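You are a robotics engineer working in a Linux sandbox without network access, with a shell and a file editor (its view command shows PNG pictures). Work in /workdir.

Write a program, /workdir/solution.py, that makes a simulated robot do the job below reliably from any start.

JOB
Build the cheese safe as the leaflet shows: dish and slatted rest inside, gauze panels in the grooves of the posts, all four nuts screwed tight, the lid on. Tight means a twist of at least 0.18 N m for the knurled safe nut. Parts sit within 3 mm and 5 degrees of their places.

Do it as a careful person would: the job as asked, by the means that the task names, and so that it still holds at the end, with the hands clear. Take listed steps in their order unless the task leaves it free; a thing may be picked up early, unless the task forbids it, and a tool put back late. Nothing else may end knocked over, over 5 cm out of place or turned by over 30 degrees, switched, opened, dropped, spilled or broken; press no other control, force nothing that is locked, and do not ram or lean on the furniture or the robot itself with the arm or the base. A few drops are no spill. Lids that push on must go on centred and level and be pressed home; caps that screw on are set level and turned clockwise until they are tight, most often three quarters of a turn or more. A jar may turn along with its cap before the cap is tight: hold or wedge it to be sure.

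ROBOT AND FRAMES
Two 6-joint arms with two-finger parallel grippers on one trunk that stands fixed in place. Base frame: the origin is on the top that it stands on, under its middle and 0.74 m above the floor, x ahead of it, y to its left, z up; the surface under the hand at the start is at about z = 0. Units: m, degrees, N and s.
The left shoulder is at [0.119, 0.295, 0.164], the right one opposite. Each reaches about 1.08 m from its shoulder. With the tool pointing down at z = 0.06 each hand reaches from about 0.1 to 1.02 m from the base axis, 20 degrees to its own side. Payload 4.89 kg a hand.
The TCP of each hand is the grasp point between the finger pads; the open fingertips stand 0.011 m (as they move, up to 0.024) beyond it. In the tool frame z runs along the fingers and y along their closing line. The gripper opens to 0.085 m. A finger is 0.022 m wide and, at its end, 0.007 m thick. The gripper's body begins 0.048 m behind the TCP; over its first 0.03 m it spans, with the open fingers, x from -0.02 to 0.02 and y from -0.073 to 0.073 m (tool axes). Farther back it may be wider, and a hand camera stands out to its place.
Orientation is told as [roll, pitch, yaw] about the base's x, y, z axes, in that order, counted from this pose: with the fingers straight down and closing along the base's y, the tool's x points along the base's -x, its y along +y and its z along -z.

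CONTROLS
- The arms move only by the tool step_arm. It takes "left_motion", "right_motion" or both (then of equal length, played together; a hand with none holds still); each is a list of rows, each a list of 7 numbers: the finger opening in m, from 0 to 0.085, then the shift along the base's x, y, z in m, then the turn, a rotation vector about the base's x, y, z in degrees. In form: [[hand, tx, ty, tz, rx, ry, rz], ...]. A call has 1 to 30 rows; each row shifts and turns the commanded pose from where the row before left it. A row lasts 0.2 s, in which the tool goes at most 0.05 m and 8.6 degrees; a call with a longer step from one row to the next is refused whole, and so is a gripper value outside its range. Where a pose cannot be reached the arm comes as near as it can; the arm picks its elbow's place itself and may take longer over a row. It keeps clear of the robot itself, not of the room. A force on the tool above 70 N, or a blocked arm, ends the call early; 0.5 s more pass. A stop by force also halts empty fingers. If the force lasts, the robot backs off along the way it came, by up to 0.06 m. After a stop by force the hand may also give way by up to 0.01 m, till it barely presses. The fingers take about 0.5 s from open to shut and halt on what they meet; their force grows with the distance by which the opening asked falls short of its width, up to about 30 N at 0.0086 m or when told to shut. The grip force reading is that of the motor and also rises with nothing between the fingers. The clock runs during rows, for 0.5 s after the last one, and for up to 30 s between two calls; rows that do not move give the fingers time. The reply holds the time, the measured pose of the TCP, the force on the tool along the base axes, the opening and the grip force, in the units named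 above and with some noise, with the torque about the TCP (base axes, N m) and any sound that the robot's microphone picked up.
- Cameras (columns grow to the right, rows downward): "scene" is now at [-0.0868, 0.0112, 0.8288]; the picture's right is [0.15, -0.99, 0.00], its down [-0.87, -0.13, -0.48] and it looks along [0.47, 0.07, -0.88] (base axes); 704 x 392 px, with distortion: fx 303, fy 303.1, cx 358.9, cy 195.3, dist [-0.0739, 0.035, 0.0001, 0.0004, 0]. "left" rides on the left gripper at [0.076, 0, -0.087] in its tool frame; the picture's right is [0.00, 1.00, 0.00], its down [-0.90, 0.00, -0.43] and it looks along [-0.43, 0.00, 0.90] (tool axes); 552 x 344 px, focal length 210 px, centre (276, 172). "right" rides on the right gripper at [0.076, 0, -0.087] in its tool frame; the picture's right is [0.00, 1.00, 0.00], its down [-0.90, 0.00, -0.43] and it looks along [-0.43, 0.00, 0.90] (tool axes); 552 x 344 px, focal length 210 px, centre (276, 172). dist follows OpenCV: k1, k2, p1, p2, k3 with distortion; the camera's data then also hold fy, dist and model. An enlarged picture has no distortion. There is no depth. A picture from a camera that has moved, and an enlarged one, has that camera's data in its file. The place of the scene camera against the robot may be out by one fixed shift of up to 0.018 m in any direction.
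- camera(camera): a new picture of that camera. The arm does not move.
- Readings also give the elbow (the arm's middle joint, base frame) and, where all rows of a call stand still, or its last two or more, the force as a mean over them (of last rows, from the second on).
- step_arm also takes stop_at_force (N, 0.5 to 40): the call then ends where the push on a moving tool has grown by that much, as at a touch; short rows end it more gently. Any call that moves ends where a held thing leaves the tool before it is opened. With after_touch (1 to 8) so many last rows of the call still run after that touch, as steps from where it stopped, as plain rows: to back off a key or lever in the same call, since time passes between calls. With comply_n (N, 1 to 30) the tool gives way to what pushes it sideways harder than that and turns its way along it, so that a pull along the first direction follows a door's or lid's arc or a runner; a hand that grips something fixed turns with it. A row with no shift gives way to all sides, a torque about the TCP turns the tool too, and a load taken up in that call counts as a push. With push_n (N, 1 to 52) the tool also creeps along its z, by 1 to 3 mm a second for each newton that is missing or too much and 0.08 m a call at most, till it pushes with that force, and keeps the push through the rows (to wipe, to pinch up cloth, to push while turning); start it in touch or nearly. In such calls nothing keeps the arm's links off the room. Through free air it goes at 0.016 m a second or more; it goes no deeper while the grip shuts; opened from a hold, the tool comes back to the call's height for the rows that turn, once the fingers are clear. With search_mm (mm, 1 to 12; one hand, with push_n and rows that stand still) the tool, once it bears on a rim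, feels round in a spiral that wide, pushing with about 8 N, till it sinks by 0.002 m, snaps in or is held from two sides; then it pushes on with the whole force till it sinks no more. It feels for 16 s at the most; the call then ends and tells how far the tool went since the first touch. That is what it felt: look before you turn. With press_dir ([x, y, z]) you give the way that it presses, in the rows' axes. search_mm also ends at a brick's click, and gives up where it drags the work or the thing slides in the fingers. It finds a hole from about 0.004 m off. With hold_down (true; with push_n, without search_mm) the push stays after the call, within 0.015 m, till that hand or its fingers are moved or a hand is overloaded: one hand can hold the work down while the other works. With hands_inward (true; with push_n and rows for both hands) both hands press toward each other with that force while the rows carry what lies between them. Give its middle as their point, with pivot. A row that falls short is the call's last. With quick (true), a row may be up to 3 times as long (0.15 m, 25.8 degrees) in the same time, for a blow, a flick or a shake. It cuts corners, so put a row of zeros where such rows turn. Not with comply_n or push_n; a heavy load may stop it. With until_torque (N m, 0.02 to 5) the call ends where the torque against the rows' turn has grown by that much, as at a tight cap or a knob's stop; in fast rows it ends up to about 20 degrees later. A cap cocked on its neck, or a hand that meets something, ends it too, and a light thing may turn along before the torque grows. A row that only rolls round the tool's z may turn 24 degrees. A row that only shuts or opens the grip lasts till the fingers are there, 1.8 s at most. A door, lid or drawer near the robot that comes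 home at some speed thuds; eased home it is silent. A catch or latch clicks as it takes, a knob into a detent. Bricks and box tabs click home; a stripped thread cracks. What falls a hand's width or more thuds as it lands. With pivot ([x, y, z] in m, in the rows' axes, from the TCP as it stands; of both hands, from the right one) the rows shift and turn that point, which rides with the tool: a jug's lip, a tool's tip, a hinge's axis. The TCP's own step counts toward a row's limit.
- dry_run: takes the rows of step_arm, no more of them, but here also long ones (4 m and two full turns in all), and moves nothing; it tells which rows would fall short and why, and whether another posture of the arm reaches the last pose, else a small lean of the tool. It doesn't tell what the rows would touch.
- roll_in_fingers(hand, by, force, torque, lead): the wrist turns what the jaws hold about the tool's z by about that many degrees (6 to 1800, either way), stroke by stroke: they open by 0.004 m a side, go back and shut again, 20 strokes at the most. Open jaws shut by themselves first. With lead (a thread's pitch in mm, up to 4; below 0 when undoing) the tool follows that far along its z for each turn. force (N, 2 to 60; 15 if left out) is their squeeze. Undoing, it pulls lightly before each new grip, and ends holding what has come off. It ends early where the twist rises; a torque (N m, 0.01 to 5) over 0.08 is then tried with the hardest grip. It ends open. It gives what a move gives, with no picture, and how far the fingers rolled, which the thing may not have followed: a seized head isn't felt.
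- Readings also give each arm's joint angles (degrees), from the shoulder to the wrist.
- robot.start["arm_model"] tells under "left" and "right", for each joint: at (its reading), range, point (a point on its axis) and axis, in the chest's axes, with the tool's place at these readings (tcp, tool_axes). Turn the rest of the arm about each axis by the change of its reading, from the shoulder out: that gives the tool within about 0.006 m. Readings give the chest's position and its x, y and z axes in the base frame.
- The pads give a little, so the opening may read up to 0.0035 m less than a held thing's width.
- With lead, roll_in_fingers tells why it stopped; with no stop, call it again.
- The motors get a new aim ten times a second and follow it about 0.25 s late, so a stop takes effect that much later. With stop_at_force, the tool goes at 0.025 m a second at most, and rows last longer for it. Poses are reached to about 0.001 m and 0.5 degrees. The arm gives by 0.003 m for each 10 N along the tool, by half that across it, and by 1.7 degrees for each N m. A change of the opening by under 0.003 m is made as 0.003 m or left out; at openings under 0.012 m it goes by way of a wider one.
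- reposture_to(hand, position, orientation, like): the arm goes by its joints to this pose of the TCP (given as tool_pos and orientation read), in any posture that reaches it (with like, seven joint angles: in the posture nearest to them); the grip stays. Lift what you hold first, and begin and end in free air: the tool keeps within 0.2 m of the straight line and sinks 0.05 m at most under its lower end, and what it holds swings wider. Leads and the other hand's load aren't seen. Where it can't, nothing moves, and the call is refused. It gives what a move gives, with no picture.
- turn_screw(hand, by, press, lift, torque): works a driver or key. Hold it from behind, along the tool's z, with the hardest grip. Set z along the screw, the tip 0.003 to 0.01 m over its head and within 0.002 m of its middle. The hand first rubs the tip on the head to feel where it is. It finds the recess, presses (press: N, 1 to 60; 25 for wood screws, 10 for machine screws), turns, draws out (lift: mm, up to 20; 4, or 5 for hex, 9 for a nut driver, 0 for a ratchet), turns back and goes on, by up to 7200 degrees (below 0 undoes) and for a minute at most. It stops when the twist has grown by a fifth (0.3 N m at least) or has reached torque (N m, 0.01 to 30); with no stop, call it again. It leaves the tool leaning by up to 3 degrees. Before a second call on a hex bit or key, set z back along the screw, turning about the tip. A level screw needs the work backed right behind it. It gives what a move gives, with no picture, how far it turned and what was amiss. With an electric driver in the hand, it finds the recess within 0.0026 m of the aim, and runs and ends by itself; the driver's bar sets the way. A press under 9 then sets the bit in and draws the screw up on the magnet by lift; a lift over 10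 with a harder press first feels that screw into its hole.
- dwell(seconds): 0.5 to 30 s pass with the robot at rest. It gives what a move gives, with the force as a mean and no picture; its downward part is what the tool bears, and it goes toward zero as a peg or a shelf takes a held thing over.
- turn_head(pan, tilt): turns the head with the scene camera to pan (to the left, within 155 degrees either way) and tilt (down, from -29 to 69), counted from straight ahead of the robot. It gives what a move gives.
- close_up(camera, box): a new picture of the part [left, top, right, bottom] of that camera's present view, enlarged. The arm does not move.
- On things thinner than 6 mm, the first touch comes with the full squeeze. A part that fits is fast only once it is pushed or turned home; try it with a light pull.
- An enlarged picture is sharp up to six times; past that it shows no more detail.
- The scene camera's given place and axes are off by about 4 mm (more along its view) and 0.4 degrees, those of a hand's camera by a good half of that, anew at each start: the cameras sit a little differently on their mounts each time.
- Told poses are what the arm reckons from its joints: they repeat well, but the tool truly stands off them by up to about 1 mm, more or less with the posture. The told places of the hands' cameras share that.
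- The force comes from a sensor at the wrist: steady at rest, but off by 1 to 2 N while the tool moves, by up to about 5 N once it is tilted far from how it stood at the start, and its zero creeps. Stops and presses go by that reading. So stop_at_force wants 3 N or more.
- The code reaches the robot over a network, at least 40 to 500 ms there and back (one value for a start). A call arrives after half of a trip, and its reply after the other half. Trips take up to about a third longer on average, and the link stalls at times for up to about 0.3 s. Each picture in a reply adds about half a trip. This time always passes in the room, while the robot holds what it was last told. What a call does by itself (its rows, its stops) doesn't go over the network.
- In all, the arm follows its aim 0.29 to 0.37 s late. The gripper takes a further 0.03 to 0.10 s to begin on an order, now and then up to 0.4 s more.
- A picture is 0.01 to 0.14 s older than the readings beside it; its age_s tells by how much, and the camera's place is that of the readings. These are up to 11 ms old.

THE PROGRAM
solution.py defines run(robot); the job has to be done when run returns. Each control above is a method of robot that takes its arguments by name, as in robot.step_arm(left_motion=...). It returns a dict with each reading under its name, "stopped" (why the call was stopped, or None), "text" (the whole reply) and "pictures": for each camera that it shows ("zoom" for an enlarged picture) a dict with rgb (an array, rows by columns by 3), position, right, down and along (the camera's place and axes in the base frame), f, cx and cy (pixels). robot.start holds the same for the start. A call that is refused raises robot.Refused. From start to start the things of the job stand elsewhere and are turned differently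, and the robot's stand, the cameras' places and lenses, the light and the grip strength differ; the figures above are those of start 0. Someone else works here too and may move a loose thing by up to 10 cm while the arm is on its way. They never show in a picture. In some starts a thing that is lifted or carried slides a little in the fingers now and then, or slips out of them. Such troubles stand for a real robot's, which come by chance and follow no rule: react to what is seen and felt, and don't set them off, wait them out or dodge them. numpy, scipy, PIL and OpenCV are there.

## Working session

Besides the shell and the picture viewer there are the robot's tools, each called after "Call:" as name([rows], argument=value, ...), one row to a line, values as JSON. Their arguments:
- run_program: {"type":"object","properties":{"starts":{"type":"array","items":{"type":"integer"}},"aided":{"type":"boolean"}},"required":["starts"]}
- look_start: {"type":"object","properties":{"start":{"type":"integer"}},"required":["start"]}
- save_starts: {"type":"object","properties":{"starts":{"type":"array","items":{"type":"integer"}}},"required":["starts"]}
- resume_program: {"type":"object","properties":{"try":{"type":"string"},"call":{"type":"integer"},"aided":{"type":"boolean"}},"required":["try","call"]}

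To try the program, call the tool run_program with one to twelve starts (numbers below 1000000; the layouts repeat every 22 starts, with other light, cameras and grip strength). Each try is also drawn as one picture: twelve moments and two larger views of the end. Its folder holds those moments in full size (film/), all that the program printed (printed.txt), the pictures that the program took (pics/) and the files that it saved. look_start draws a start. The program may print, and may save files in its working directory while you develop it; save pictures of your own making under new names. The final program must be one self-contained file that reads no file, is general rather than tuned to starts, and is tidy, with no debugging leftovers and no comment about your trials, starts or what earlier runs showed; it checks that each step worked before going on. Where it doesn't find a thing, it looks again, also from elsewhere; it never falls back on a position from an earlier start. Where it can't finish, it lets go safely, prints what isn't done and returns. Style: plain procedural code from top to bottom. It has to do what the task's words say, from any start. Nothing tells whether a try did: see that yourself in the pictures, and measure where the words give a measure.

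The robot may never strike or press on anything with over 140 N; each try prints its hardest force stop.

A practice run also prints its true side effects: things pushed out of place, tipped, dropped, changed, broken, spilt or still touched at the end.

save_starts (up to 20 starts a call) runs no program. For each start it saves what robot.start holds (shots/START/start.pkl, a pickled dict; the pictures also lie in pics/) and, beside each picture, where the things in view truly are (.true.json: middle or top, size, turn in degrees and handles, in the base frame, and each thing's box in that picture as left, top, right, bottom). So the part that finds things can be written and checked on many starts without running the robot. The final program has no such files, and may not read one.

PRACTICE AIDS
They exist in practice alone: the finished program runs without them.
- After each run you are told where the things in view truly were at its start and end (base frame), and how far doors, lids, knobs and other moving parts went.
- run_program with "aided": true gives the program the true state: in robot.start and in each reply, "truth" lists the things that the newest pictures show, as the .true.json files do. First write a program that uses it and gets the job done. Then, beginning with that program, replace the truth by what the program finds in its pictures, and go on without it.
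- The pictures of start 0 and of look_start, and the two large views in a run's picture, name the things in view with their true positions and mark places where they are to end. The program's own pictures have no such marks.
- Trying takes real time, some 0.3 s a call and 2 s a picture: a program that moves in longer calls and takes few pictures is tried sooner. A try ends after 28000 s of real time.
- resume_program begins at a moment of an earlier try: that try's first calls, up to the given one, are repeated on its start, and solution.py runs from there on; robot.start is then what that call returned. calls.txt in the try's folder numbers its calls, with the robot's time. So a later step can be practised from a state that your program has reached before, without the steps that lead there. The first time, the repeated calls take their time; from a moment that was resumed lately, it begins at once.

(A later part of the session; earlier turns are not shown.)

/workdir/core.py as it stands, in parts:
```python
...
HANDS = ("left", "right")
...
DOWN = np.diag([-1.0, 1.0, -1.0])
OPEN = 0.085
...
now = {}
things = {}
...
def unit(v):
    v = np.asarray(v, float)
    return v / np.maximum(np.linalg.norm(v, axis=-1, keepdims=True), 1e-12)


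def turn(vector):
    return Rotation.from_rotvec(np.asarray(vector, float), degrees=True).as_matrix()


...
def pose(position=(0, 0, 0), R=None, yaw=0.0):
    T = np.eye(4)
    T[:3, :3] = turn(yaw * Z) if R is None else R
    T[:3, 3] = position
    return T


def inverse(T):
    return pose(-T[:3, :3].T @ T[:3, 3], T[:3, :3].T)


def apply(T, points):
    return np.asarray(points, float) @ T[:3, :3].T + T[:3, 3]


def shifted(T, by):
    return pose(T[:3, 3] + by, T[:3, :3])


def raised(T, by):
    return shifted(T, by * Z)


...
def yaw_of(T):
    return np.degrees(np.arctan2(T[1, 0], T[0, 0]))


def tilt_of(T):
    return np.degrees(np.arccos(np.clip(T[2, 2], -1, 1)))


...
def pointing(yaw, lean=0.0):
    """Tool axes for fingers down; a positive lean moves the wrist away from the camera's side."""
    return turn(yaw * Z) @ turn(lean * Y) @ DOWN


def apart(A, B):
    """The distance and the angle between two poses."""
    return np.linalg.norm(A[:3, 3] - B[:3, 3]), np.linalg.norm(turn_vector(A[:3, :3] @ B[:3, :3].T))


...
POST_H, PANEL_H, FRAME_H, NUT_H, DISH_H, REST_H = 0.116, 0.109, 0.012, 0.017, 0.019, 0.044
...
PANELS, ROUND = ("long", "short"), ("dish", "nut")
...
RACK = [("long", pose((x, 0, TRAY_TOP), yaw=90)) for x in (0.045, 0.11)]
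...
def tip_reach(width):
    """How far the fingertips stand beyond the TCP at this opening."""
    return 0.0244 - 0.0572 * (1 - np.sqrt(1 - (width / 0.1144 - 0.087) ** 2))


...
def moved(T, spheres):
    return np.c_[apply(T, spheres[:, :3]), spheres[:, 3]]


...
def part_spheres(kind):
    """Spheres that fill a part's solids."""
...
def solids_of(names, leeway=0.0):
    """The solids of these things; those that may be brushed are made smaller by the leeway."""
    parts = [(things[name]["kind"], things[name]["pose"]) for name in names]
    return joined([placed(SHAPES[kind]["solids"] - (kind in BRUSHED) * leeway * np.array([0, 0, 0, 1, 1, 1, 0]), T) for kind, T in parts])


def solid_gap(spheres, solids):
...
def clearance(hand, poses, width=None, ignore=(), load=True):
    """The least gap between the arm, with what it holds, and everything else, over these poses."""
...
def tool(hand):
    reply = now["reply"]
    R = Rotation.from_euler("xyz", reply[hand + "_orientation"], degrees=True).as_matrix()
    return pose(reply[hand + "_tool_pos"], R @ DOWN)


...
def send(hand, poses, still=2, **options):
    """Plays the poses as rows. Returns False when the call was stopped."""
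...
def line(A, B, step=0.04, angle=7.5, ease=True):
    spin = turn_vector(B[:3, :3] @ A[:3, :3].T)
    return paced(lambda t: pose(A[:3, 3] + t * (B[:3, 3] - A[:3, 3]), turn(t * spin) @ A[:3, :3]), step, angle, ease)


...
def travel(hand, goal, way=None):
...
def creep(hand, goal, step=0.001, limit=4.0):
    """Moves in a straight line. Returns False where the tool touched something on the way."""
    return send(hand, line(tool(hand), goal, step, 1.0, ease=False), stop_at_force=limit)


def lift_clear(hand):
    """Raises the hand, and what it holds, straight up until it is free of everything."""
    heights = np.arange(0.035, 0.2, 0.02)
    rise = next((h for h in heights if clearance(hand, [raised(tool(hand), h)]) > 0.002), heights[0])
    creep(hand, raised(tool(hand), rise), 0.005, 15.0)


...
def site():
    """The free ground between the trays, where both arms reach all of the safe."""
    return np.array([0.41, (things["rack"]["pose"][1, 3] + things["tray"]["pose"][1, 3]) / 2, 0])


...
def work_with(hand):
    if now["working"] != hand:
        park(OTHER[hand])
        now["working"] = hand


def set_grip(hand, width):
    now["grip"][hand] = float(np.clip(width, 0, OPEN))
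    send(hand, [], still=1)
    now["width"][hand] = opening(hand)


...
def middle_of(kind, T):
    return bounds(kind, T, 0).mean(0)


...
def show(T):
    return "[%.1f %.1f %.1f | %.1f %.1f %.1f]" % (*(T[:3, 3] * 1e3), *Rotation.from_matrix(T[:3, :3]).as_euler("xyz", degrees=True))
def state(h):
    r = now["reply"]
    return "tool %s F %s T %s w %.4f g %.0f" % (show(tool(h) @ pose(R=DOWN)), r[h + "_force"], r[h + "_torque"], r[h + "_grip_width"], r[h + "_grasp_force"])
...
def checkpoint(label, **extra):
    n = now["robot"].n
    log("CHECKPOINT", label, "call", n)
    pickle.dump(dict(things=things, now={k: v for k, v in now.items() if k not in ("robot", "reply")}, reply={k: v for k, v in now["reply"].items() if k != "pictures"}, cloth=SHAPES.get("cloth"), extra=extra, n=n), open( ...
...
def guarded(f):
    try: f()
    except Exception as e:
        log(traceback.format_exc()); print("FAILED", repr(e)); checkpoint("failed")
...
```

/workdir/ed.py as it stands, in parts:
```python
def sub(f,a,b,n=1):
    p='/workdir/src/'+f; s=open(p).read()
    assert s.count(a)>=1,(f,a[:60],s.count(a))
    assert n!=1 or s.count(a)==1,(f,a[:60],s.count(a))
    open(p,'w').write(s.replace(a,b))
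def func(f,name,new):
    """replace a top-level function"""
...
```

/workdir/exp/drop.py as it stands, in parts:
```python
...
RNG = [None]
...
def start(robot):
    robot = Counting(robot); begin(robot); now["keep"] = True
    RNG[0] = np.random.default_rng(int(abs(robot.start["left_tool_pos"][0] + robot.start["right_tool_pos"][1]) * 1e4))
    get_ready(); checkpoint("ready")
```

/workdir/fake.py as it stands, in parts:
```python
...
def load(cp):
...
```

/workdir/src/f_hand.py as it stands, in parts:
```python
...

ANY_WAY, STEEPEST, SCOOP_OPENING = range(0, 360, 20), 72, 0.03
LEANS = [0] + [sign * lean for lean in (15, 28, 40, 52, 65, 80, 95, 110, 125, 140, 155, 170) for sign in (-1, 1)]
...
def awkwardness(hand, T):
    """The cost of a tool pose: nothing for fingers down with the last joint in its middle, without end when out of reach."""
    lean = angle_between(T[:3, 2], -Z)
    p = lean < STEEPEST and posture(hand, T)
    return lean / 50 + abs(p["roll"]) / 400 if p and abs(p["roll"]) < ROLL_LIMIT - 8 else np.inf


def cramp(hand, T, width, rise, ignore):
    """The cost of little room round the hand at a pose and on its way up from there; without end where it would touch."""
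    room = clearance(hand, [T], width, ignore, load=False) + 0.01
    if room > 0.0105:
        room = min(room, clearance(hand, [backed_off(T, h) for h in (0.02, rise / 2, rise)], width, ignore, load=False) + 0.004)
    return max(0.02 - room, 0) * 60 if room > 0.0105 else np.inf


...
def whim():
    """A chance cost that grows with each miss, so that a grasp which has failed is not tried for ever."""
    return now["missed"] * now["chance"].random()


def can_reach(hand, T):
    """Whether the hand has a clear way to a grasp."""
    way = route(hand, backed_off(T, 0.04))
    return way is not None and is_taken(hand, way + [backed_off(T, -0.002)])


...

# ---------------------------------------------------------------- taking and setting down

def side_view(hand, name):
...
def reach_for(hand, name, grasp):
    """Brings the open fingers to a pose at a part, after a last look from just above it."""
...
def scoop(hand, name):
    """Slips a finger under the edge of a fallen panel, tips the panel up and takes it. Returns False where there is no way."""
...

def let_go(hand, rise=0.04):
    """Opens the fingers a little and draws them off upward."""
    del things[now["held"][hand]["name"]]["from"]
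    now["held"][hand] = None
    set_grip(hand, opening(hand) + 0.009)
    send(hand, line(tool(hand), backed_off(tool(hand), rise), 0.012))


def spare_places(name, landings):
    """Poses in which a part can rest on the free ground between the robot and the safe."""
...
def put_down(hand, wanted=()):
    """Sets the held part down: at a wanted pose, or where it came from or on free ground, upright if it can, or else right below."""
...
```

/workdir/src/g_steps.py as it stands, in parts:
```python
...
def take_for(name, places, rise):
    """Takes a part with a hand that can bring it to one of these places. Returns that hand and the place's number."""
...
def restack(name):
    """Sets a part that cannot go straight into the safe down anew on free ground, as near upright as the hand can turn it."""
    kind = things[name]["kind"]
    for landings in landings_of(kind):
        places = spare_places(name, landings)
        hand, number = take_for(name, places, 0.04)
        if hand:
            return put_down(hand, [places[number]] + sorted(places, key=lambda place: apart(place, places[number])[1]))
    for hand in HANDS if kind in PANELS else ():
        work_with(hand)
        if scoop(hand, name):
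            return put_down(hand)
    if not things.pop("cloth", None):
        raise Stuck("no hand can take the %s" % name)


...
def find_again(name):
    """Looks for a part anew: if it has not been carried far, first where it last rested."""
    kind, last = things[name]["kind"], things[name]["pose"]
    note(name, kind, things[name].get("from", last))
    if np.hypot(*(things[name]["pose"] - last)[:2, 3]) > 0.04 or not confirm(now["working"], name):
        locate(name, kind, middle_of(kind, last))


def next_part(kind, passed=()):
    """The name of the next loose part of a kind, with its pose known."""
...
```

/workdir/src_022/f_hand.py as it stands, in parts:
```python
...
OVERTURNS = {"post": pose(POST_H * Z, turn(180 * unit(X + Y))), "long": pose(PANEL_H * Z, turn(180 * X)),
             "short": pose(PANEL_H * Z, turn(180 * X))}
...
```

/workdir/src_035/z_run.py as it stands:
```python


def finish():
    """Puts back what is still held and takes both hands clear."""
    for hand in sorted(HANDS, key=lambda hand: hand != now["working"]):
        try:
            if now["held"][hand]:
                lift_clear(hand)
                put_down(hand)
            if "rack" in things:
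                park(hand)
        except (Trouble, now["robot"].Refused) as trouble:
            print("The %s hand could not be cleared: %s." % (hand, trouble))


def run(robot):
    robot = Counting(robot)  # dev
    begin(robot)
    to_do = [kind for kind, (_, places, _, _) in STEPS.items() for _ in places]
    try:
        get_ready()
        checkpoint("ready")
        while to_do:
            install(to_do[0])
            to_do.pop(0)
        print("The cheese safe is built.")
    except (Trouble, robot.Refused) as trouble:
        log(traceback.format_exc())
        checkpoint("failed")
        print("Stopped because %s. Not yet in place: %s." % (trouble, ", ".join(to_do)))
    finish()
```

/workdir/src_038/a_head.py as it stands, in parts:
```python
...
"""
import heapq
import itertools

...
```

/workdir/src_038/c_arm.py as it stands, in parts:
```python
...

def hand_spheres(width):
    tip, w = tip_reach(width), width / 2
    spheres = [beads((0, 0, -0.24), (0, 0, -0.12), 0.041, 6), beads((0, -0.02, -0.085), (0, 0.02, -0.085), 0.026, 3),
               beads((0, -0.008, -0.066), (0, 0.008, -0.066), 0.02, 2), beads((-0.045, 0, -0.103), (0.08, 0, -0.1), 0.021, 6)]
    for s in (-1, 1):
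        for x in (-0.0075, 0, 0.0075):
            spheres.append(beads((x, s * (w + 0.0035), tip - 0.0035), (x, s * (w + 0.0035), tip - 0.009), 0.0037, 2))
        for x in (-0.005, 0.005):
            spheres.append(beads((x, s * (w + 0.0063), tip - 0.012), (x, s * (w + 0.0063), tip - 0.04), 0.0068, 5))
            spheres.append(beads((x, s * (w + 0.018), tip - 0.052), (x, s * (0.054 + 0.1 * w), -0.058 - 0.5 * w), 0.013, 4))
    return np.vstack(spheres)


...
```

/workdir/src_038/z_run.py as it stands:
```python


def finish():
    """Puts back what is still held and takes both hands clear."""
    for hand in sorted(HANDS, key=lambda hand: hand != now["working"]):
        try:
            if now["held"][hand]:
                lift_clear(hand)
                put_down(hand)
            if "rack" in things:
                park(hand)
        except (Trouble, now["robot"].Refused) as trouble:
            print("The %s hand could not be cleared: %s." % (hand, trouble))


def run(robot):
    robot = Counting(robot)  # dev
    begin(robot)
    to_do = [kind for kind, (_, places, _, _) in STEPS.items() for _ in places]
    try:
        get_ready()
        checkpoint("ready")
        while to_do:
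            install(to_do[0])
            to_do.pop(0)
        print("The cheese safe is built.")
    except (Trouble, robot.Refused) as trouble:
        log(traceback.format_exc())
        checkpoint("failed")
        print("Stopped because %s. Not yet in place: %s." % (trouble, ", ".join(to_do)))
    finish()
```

```bash
cd /workdir && cp -r src src_039pre && python3 - <<'E'
from ed import *
sub('f_hand.py','''# ---------------------------------------------------------------- taking and setting down
''','''def tipping(panel, end, side):
    """The tool's poses that tip a flat panel up about one of its rails, and the panel's pose after that.

    One finger hooks the other rail's edge while the second one bears on the face; at last the first one alone steers the top.
    """
    ahead = unit(end * panel[:3, 2] * (1, 1, 0))
    hinge, way = pose(apply(panel, (1 + end) / 2 * PANEL_H * Z) - 0.003 * Z, np.c_[ahead, np.cross(Z, ahead), Z]), []
    for angle in (0, 1.5, *range(4, 89, 4), 90, 91):
        R = turn((min(angle, 68) - 3) * Y) @ pointing(90 * side)
        tip = turn(angle * Y) @ (-PANEL_H, 0, 0.0018) + min(angle / 30, 1) * 0.008 * X
        way.append(hinge @ pose(tip - R @ (0, side * HOOK / 2, tip_reach(HOOK)), R))
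    return way, hinge @ pose(0.008 * X, turn(90 * Y)) @ inverse(hinge) @ panel


def plan_tipping(hand, name, panel):
    """The clear ways to tip up a panel that lies flat at this pose, the best first."""
    options, others = [], solids_of([other for other in things if other not in (name, "table")])
    for end, side in itertools.product((1, -1), (1, -1)):
        way, standing = tipping(panel, end, side)
        cost = max(awkwardness(hand, T) for T in way[::3]) + whim()
        if cost < np.inf and solid_gap(moved(standing, part_spheres(things[name]["kind"])), others) > 0.004:
            room = clearance(hand, [raised(way[-1], 0.02)] + way[:3:-2], HOOK, [name])
            if room > 0.003:
                options.append((cost + cramp(hand, way[0], OPEN, 0.06, [name, "table"]) + 60 * max(0.015 - room, 0), end, side))
    return [option for option in sorted(options) if option[0] < np.inf]


# ---------------------------------------------------------------- taking and setting down
''')
sub('f_hand.py','ANY_WAY, STEEPEST, SCOOP_OPENING = range(0, 360, 20), 72, 0.03','ANY_WAY, STEEPEST, SCOOP_OPENING, HOOK = range(0, 360, 20), 72, 0.03, 0.078')
E
./build.sh src/z_run.py
cat > t40.py <<'E'
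from fake import *
import glob,io,contextlib,warnings
warnings.filterwarnings('ignore')
from multiprocessing import Pool
def job(d):
    log=open(d+'/log.txt').read()
    ms=re.findall(r'CHECKPOINT post \d+ done call (\d+)',log)
    if len(ms)<4: return d,
    G=load(d+'/cp_%s.pkl'%ms[3]); globals().update({k:v for k,v in G.items() if k[:2]!='__'}); G['LOG']=io.StringIO()
    rng=np.random.default_rng(1); out=[]; t=time.time()
    name=[n for n in things if things[n]['kind']=='long'][0]
    others=solids_of([o for o in things if o not in (name,'table')])
    P=[]
    while len(P)<24:
        c=np.array([rng.uniform(.1,.6),site()[1]+rng.uniform(-.1,.5),.003]); R=turn(rng.uniform(0,360)*Z)@turn(90*X)
        T=pose(c,R)@pose(-PANEL_H/2*Z)
        if solid_gap(moved(T,part_spheres('long')),others)>0.002 and np.hypot(*(c-now['foot']['left'])[:2])>.16: P.append(T)
    res={}
    for hand in HANDS:
        now['working']=None; work_with(hand)
        res[hand]=[bool(plan_tipping(hand,name,T)) for T in P]
    for T,l,r in zip(P,res['left'],res['right']): out.append((*(middle_of('long',T)[:2]-(0,site()[1])),l,r))
    return d,out,time.time()-t
if __name__=='__main__':
    A=[]
    with Pool(2) as p:
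        for r in p.imap(job,sorted(glob.glob('runs/038_start*'))):
            if len(r)>1: A+=r[1]; print(r[0],sum(o[2] or o[3] for o in r[1]),'%.0f'%r[2])
    A=np.array(A,float)
    for x in np.arange(.6,.1,-.1): print('%.1f'%x,*['%2d/%2d'%((A[m,2]+A[m,3]>0).sum(),m.sum()) for y in np.arange(.5,-.1,-.1) for m in [(A[:,0]<x)&(A[:,0]>=x-.1)&(A[:,1]<y)&(A[:,1]>=y-.1)]])
E
python3 t40.py
```

```text
runs/038_start254 5 2
runs/038_start255 3 2
runs/038_start256 2 2
runs/038_start257 1 2
runs/038_start258 7 3
runs/038_start260 2 3
runs/038_start261 3 3
runs/038_start262 5 3
runs/038_start263 3 3
runs/038_start264 4 3
runs/038_start265 5 3
0.6  2/ 3 12/38  0/13  0/20  0/22  0/ 0
0.5  0/ 0  0/ 0  0/ 0  0/ 0  0/ 0  0/ 0
0.4  0/ 0  0/ 0  0/ 0  0/ 0  0/ 0  0/ 0
0.3  0/ 0  0/ 0  0/ 0  7/12  3/26  1/11
0.2  0/ 1  0/ 1  0/ 3  2/25 11/63  2/26
```

```bash
cd /workdir && python3 - <<'E'
from ed import *
func('f_hand.py','plan_tipping','''def plan_tipping(hand, name, panel):
    """The cost of the best clear way to tip up a panel that lies flat at this pose, with its rail and the hand's side."""
    best, others = (np.inf, 0, 0), solids_of([other for other in things if other not in (name, "table")])
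    for end, side in itertools.product((1, -1), (1, -1)):
        way, standing = tipping(panel, end, side)
        cost = max(awkwardness(hand, T) for T in way[::3]) + whim()
        if cost < best[0] and solid_gap(moved(standing, part_spheres(things[name]["kind"])), others) > 0.004:
            room = clearance(hand, [raised(way[-1], 0.02)] + way[:3:-2], HOOK, [name])
            if room > 0.003:
                cost += cramp(hand, way[0], OPEN, 0.06, [name, "table"]) + 60 * max(0.01 - room, 0)
                best = min(best, (cost, end, side))
    return best


def plan_drag(hand, name):
    """The tool's poses that drag a flat panel to where the hand can tip it up, and the panel's pose there. None when there is no way."""
    kind, panel = things[name]["kind"], things[name]["pose"]
    middle, spheres, options = middle_of(kind, panel), part_spheres(kind), []
    others = solids_of([other for other in things if other not in (name, "table")])
    spots = [np.array([x, y, 0.003]) for x in np.arange(0.14, 0.62, 0.03) for y in np.arange(-0.4, 0.62, 0.04)]
    for spot in sorted(spots, key=lambda spot: np.linalg.norm(spot - middle))[:160]:
        for spin in range(-90, 90, 15):
            goal = pose(spot, yaw=spin) @ pose(-middle) @ panel
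            path = [raised(T, 0.002) for T in line(pose(middle), pose(np.r_[spot[:2], middle[2]], yaw=spin), 0.008, 4.0)]
            if (solid_gap(moved(goal, spheres), others) > 0.012
                    and all(solid_gap(moved(T @ pose(-middle) @ panel, spheres), others) > -0.002 for T in path[::2])):
                cost = plan_tipping(hand, name, goal)[0] + 3 * np.linalg.norm(spot - middle) + abs(spin) / 200
                options += [(cost, len(options), path, goal)] * int(cost < np.inf)
        if len(options) > 11:
            break
    for _, _, path, goal in sorted(options):
        presses = [pose(0.003 * Z - tip_reach(DRAG) * R[:, 2], R) for R in (pointing(yaw, lean) for yaw in range(0, 360, 30) for lean in (0, -20, 20))]
        for press in sorted(presses, key=lambda press: awkwardness(hand, path[len(path) // 2] @ press)):
            way = [T @ press for T in [raised(pose(middle), 0.002)] + path]
            if clearance(hand, way[::2], DRAG, [name]) > 0.003 and can_reach(hand, way[0]):
                return way, goal
    return None
''')
sub('f_hand.py','SCOOP_OPENING, HOOK = range(0, 360, 20), 72, 0.03, 0.078','SCOOP_OPENING, HOOK, DRAG = range(0, 360, 20), 72, 0.03, 0.078, 0.06')
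sub('f_hand.py','''def let_go(hand, rise=0.04):''','''def tip_up(hand, name):
    """Stands a panel that lies flat on the table up on a rail. Returns False where there is no room for that."""
    set_grip(hand, OPEN)
    cost, end, side = plan_tipping(hand, name, things[name]["pose"])
    if cost == np.inf or not can_reach(hand, tipping(things[name]["pose"], end, side)[0][0]):
        return False
    reach_for(hand, name, inverse(things[name]["pose"]) @ raised(tipping(things[name]["pose"], end, side)[0][0], 0.003))
    way, standing = tipping(things[name]["pose"], end, side)
    creep(hand, raised(way[0], -0.008), limit=3.0)
    log("tip touch", show(inverse(way[0]) @ tool(hand)), state(hand))
    set_grip(hand, HOOK)
    log("tip hooked", show(inverse(way[0]) @ tool(hand)), state(hand))
    way = [shifted(T, (tool(hand) - way[0])[:3, 3]) for T in way[1:]]
    send(hand, way, push_n=8.0, press_dir=[0, 0, -1])
    log("tipped", show(inverse(way[-1]) @ tool(hand)), state(hand))
    send(hand, line(tool(hand), raised(tool(hand), 0.02), 0.003))
    things[name]["pose"] = standing
    return True


def drag(hand, name):
    """Drags a flat panel with the fingertips to where there is room to tip it up. Returns False where there is no way."""
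    set_grip(hand, DRAG)
    plan = plan_drag(hand, name)
    if plan is None:
        return False
    way, goal = plan
    log("drag plan", show(things[name]["pose"]), "to", show(goal), show(way[0] @ pose(R=DOWN)))
    travel(hand, raised(way[0], 0.012))
    creep(hand, raised(way[0], -0.01), 0.002)
    send(hand, [shifted(T, (tool(hand) - way[0])[:3, 3]) for T in way[1:]][:28], push_n=6.0, press_dir=[0, 0, -1])
    log("dragged", state(hand))
    send(hand, line(tool(hand), raised(tool(hand), 0.03), 0.01))
    things[name]["pose"] = goal
    return True


def let_go(hand, rise=0.04):''')
E
sed -n 1,60p ed.py; grep -n "def middle_of" -A6 src/d_see.py; grep -n "LANDINGS =" -A3 src/*.py
```

```text
def sub(f,a,b,n=1):
    p='/workdir/src/'+f; s=open(p).read()
    assert s.count(a)>=1,(f,a[:60],s.count(a))
    assert n!=1 or s.count(a)==1,(f,a[:60],s.count(a))
    open(p,'w').write(s.replace(a,b))
def func(f,name,new):
    """replace a top-level function"""
    import re
    p='/workdir/src/'+f; s=open(p).read()
    a=s.index('def '+name+'('); m=re.search(r'\n\n\n(?=\S)|\n*\Z',s[a:])
    b=a+m.start()
    if new.strip(): s=s[:a]+new.strip('\n')+s[b:]
    else: s=s[:a]+s[b:].lstrip('\n')
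    open(p,'w').write(s)
58:def middle_of(kind, T):
59-    return bounds(kind, T, 0).mean(0)
60-
61-
62-def size_of(kind):
63-    """The radius of a sphere round a part."""
64-    return np.linalg.norm(SHAPES[kind]["points"] - middle_of(kind, np.eye(4)), axis=1).max()
src/d_see.py:365:LANDINGS = np.array([turn(vector) for vector in (0 * X, 180 * X, 90 * X, -90 * X, 90 * Y, -90 * Y)])
src/d_see.py-366-
src/d_see.py-367-
src/d_see.py-368-def probes(kind):
```

```bash
cd /workdir && python3 - <<'E'
from ed import *
sub('f_hand.py','''for T in way[1:]][:28], push_n''','''for T in way[1:]], push_n''')
sub('g_steps.py','''    for hand in HANDS if kind in PANELS else ():
        work_with(hand)
        if scoop(hand, name):
            return put_down(hand)
''','''    is_flat, height = abs(things[name]["pose"][2, 1]) > 0.98, middle_of(kind, things[name]["pose"])[2]
    for hand in HANDS if kind in PANELS else ():
        work_with(hand)
        if scoop(hand, name):
            return put_down(hand)
    for hand in HANDS if kind in PANELS and is_flat else ():
        work_with(hand)
        if height < 0.006 and tip_up(hand, name) or drag(hand, name):
            return None
''')
E
cat > exp/h1.py <<'E'
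DROPS = {}
LIMIT = 400
MODE = [0]
_send = send
def send(hand, poses, still=2, **o):
    if o.get("push_n") == 8.0 and MODE[0] == 1:
        n = len(poses); log("position mode")
        return _send(hand, [raised(T, 0.0012 * min(k / 15, 1)) for k, T in enumerate(poses)], still)
    if o.get("push_n") == 8.0 and MODE[0] == 2: o["push_n"] = 12.0
    try: return _send(hand, poses, still, **o)
    except now["robot"].Refused as e:
        log("REFUSED", e); o.pop("press_dir", None)
        if o.get("push_n") == 6.0: return _send(hand, poses, still, **o)
        return _send(hand, poses, still)
def truth(name):
    kind = things[name]["kind"]; m = middle_of(kind, things[name]["pose"])
    L = sorted([t for t in now.get("truth") or [] if kind in t["name"]], key=lambda t: np.linalg.norm(np.array(t["centre"]) - m))
    log("STATE", name, np.round(m, 3), show(things[name]["pose"]), "TRUE", [(t["centre"], t["yaw"], t["tilt"]) for t in L[:1]])
def lay(kind, on_rack):
    rng = RNG[0]; name = next_part(kind)
    places = [raised(p, 0.012) for p in spare_places(name, [turn(s * 40 * X) for s in (1, -1)])]
    rng.shuffle(places)
    hand, k = take_for(name, places[:14], 0.02)
    if not hand: hand, k = take_for(name, places, 0.02)
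    if not hand: return log("NO LAY", kind)
    travel(hand, places[k] @ inverse(now["held"][hand]["pose"]))
    now["held"][hand] = None; del things[name]["from"]; set_grip(hand, 0.085)
    send(hand, line(tool(hand), raised(tool(hand), 0.1)))
    log("DROPPED", name, show(things[name]["pose"]))
    find_again(name); truth(name)
    for _ in range(5):
        if abs(things[name]["pose"][2, 1]) < 0.98 or now["reply"]["clock"] > LIMIT: break
        checkpoint("flat " + name)
        for hand in HANDS:
            work_with(hand)
            if tip_up(hand, name): log("TIPPED mode", MODE[0]); MODE[0] = (MODE[0] + 1) % 3; break
            if drag(hand, name): log("DRAGGED"); break
        else: return log("NO WAY")
        find_again(name); truth(name)
    if tilt_of(things[name]["pose"]) < 5 or tilt_of(things[name]["pose"]) > 175:
        log("STANDS", name)
        if now["reply"]["clock"] < LIMIT - 50:
            hand, k = take_for(name, [things[name]["pose"]], 0.02)
            log("TAKEN", hand)
            if hand:
                home = [things["rack"]["pose"] @ T for kk, T in RACK if kk == kind and all(apart(things["rack"]["pose"] @ T, t["pose"])[0] > 0.02 for n, t in things.items() if t["kind"] == kind and n != name)]
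                put_down(hand, home + [h @ pose(yaw=180) for h in home] + [h @ OVERTURNS[kind] for h in home] + [h @ OVERTURNS[kind] @ pose(yaw=180) for h in home]); find_again(name)
def run(robot):
    def body():
        start(robot); rng = RNG[0]; MODE[0] = int(rng.integers(3))
        for kind in (["long", "short", "long"] if rng.random() < 0.5 else ["short", "long", "short"]):
            if now["reply"]["clock"] > LIMIT - 100: break
            log("MODE", kind); now.update(leeway=0.0, missed=0, deadline=LIMIT + 30)
            try: lay(kind, False)
            except Exception as t:
                log("HARNESS", traceback.format_exc())
                for h in HANDS:
                    if now["held"][h]: lift_clear(h); put_down(h)
    guarded(body)
E
./build.sh exp/drop.py exp/h1.py
cat > t41.py <<'E'
from fake import *
import glob,io,contextlib,warnings
warnings.filterwarnings('ignore')
from multiprocessing import Pool
def job(d):
    log=open(d+'/log.txt').read()
    ms=re.findall(r'CHECKPOINT post \d+ done call (\d+)',log)
    if len(ms)<4: return d,
    G=load(d+'/cp_%s.pkl'%ms[3]); globals().update({k:v for k,v in G.items() if k[:2]!='__'}); G['LOG']=io.StringIO()
    rng=np.random.default_rng(1); out=[]; t=time.time()
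    for k in range(6):
        kind=('long','short')[k%2]
        name=[n for n in things if things[n]['kind']==kind][0]; old=things[name]['pose']
        others=solids_of([o for o in things if o not in (name,'table')])
        while 1:
            c=np.array([rng.uniform(.1,.56),site()[1]+rng.uniform(-.1,.5),.003]); R=turn(rng.uniform(0,360)*Z)@turn(90*X)
            T=pose(c,R)@pose(-PANEL_H/2*Z)
            if solid_gap(moved(T,part_spheres(kind)),others)>0.002 and np.hypot(*(c-now['foot']['left'])[:2])>.16: break
        things[name]['pose']=T; s=''; t=time.time()
        for _ in range(2):
            for hand in HANDS:
                work_with(hand)
                if tip_up(hand,name): s+=hand[0].upper()+'t'; break
                if drag(hand,name): s+=hand[0].upper()+'d'; break
            else: s+='--'; break
            if s[-1]=='t': break
        out.append('(%.2f %.2f)%s %s %.0fs'%(c[0],c[1]-site()[1],kind[0],s,time.time()-t)); things[name]['pose']=old
    return d[-3:],*out
if __name__=='__main__':
    with Pool(2) as p:
        for r in p.imap(job,sorted(glob.glob('runs/038_start*'))[:8]): print(*r,flush=True)
E
timeout 550 python3 t41.py
```

```text
(no output)
```

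```bash
cd /workdir && cat > t42.py <<'E'
import t41,cProfile,pstats,signal
def h(*a): raise KeyboardInterrupt
signal.signal(signal.SIGALRM,h); signal.alarm(25)
pr=cProfile.Profile()
try: print(pr.runcall(t41.job,'runs/038_start254'))
except KeyboardInterrupt: pass
pstats.Stats(pr).sort_stats('cumtime').print_stats(18)
E
timeout 60 python3 t42.py | cut -c1-150; nproc
```

```text
         10808247 function calls (10807808 primitive calls) in 25.000 seconds

   Ordered by: cumulative time
   List reduced from 553 to 18 due to restriction <18>

   ncalls  tottime  percall  cumtime  percall filename:lineno(function)
        1    0.001    0.001   25.000   25.000 /workdir/t41.py:5(job)
        2    0.000    0.000   24.175   12.087 solution.py:1685(drag)
        2    0.021    0.011   23.479   11.739 solution.py:1556(plan_drag)
     2146    0.250    0.000   18.592    0.009 solution.py:407(clearance)
       12    0.007    0.001   13.432    1.119 solution.py:533(route)
       10    0.000    0.000   12.580    1.258 solution.py:1465(can_reach)
       93    0.119    0.001   12.316    0.132 solution.py:520(shortfall)
      155    0.026    0.000    9.298    0.060 solution.py:1542(plan_tipping)
   117512    0.416    0.000    6.691    0.000 solution.py:330(beads)
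     5229    1.998    0.000    5.194    0.001 solution.py:396(solid_gap)
     4290    0.146    0.000    4.702    0.001 solution.py:335(hand_spheres)
   218459    4.440    0.000    4.440    0.000 {method 'reduce' of 'numpy.ufunc' objects}
     5756    0.166    0.000    2.783    0.000 solution.py:352(arm_spheres)
    13743    1.054    0.000    2.689    0.000 solution.py:303(posture)
     7222    1.048    0.000    2.473    0.000 solution.py:377(sphere_gap)


2
```

```bash
cd /workdir && python3 - <<'E'
from ed import *
sub('a_head.py','import heapq\n','import functools\nimport heapq\n')
sub('c_arm.py','def hand_spheres(width):','@functools.cache\ndef hand_spheres(width):')
func('f_hand.py','plan_drag','''def drag_goals(hand, name):
    """Poses that a flat panel can slide to and be tipped up in, the best first, each with the path of its middle."""
    kind, panel = things[name]["kind"], things[name]["pose"]
    middle, options = middle_of(kind, panel), []
    spheres = moved(shifted(panel, -middle), part_spheres(kind))
    others = solids_of([other for other in things if other not in (name, "table")])
    spots = [np.array([x, y, 0.003]) for x in np.arange(0.14, 0.62, 0.04) for y in np.arange(-0.4, 0.62, 0.04)]
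    for spot, spin in itertools.product(sorted(spots, key=lambda spot: np.linalg.norm(spot - middle))[:120], range(-90, 90, 18)):
        if len(options) < 8 and solid_gap(moved(pose(spot, yaw=spin), spheres), others) > 0.012:
            path = [pose(middle)] + line(pose(middle), pose(np.r_[spot[:2], middle[2]], yaw=spin), 0.008, 4.0)
            if all(solid_gap(moved(raised(T, 0.002), spheres), others) > -0.002 for T in path[::2]):
                goal = pose(spot, yaw=spin) @ shifted(panel, -middle)
                cost = plan_tipping(hand, name, goal)[0] + 3 * np.linalg.norm(spot - middle) + abs(spin) / 200
                options += [(cost, len(options), goal, path)] if cost < np.inf else []
    return [option[2:] for option in sorted(options)]


def plan_drag(hand, name):
    """The tool's poses that drag a flat panel to where the hand can tip it up, and the panel's pose there. None when there is no way."""
    start = pose(middle_of(things[name]["kind"], things[name]["pose"]))
    presses = [pose(R=pointing(yaw, lean)) @ pose(-(tip_reach(DRAG) + 0.005) * Z) for yaw in range(0, 360, 30) for lean in (0, -20, 20)]
    presses = sorted((press for press in presses if cramp(hand, start @ press, DRAG, 0.06, [name, "table"]) < np.inf),
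                     key=lambda press: awkwardness(hand, start @ press) + whim())
    ways = (([T @ press for T in path], goal) for goal, path in (drag_goals(hand, name) if presses else ()) for press in presses)
    clear = ((way, goal) for way, goal in ways if clearance(hand, way[::-2], DRAG, [name, "table"]) > 0.003)
    return next(((way, goal) for way, goal in itertools.islice(clear, 5) if can_reach(hand, way[0])), None)
''')
E
./build.sh exp/drop.py exp/h1.py; timeout 60 python3 t42.py | cut -c1-250 | head -14; timeout 200 python3 t41.py
```

```text
         8277690 function calls (8275418 primitive calls) in 25.001 seconds

   Ordered by: cumulative time
   List reduced from 564 to 18 due to restriction <18>

   ncalls  tottime  percall  cumtime  percall filename:lineno(function)
        1    0.001    0.001   25.001   25.001 /workdir/t41.py:5(job)
        3    0.000    0.000   16.637    5.546 solution.py:1690(drag)
     2922    0.331    0.000   16.444    0.006 solution.py:409(clearance)
        3    0.001    0.000   16.247    5.416 solution.py:1575(plan_drag)
       17    0.016    0.001   15.029    0.884 solution.py:535(route)
      155    0.209    0.001   13.330    0.086 solution.py:522(shortfall)
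        3    0.027    0.009    8.577    2.859 solution.py:1558(drag_goals)
        4    0.000    0.000    7.700    1.925 solution.py:633(work_with)
254 (0.19 0.06)l LdLt 5s (0.54 0.33)s -- 21s (0.23 -0.00)l RdRt 41s (0.19 -0.05)s RdRt 41s (0.23 -0.10)l RdRt 41s (0.18 0.13)s RdRt 37s
255 (0.19 0.06)l LdLt 6s (0.54 0.33)s -- 12s (0.23 -0.00)l RdRt 42s (0.19 -0.05)s RdRt 34s (0.23 -0.10)l RdRt 40s (0.18 0.13)s RdRt 39s
```

```bash
cd /workdir && cat > t43.py <<'E'
from fake import *
import io,warnings
warnings.filterwarnings('ignore')
d=sys.argv[1]
ms=re.findall(r'CHECKPOINT post \d+ done call (\d+)',open(d+'/log.txt').read())
G=load(d+'/cp_%s.pkl'%ms[3]); globals().update({k:v for k,v in G.items() if k[:2]!='__'}); G['LOG']=io.StringIO()
name=[n for n in things if things[n]['kind']=='long'][0]
for hand in HANDS:
  work_with(hand); set_grip(hand,DRAG)
  for c,yaw in (((.23,0),90),((.2,-.1),70),((.14,0),90),((.2,.1),20)):
    things[name]['pose']=pose((c[0],c[1]+site()[1],.003),turn(yaw*Z)@turn(90*X))@pose(-PANEL_H/2*Z)
    t=time.time(); direct=plan_tipping(hand,name,things[name]['pose']); g=drag_goals(hand,name); t1=time.time()-t
    p=plan_drag(hand,name)
    print(hand,c,yaw,'direct %.2f'%direct[0],len(g),[np.round(middle_of('long',x[0])[:2]-(0,site()[1]),2).tolist()+[round(yaw_of(x[0]))] for x in g[:3]],p is not None,'%.1f %.1f'%(t1,time.time()-t-t1),flush=True)
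E
timeout 100 python3 t43.py runs/038_start254 & timeout 100 python3 t43.py runs/038_start257 > /tmp/o2; wait; cat /tmp/o2
```

```text
left (0.23, 0) 90 direct inf 8 [[0.18, -0.02, 36], [0.18, 0.02, 18], [0.18, -0.06, 36]] True 4.2 4.9
left (0.2, -0.1) 70 direct inf 8 [[0.18, -0.02, 70], [0.18, -0.1, -20], [0.18, -0.02, 34]] True 5.0 4.7
left (0.14, 0) 90 direct inf 8 [[0.14, 0.06, 90], [0.14, -0.02, 144], [0.14, 0.02, 36]] True 3.6 4.2
left (0.2, 0.1) 20 direct inf 8 [[0.18, 0.06, 20], [0.22, 0.06, 2], [0.18, 0.06, 2]] True 3.3 3.4
right (0.23, 0) 90 direct inf 5 [[0.18, -0.02, 18], [0.18, -0.02, 36], [0.22, 0.02, 0]] True 7.7 10.1
right (0.2, -0.1) 70 direct inf 4 [[0.18, -0.02, 34], [0.18, -0.02, 16], [0.18, -0.06, 34]] True 9.7 11.7
right (0.14, 0) 90 direct inf 5 [[0.18, -0.02, 18], [0.18, -0.02, 36], [0.18, -0.06, 36]] True 8.6 12.7
left (0.23, 0) 90 direct inf 8 [[0.18, 0.01, 162], [0.18, -0.03, 162], [0.22, -0.07, 0]] True 9.5 10.4
left (0.2, -0.1) 70 direct inf 8 [[0.22, -0.07, -2], [0.18, -0.07, 16], [0.18, -0.07, -2]] True 9.1 10.9
left (0.14, 0) 90 direct inf 8 [[0.18, 0.01, 162], [0.18, -0.03, 162], [0.14, 0.13, 144]] True 11.6 10.5
left (0.2, 0.1) 20 direct inf 8 [[0.14, 0.17, 20], [0.18, -0.03, -16], [0.18, 0.13, -34]] True 7.3 8.3
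right (0.23, 0) 90 direct inf 8 [[0.18, -0.03, 36], [0.14, -0.07, 54], [0.14, -0.03, 36]] True 6.0 7.9
```

```bash
cd /workdir && sed -i 's/^LIMIT = 400/LIMIT = 380/' exp/h1.py && ./build.sh exp/drop.py exp/h1.py
```

```text
(no output)
```

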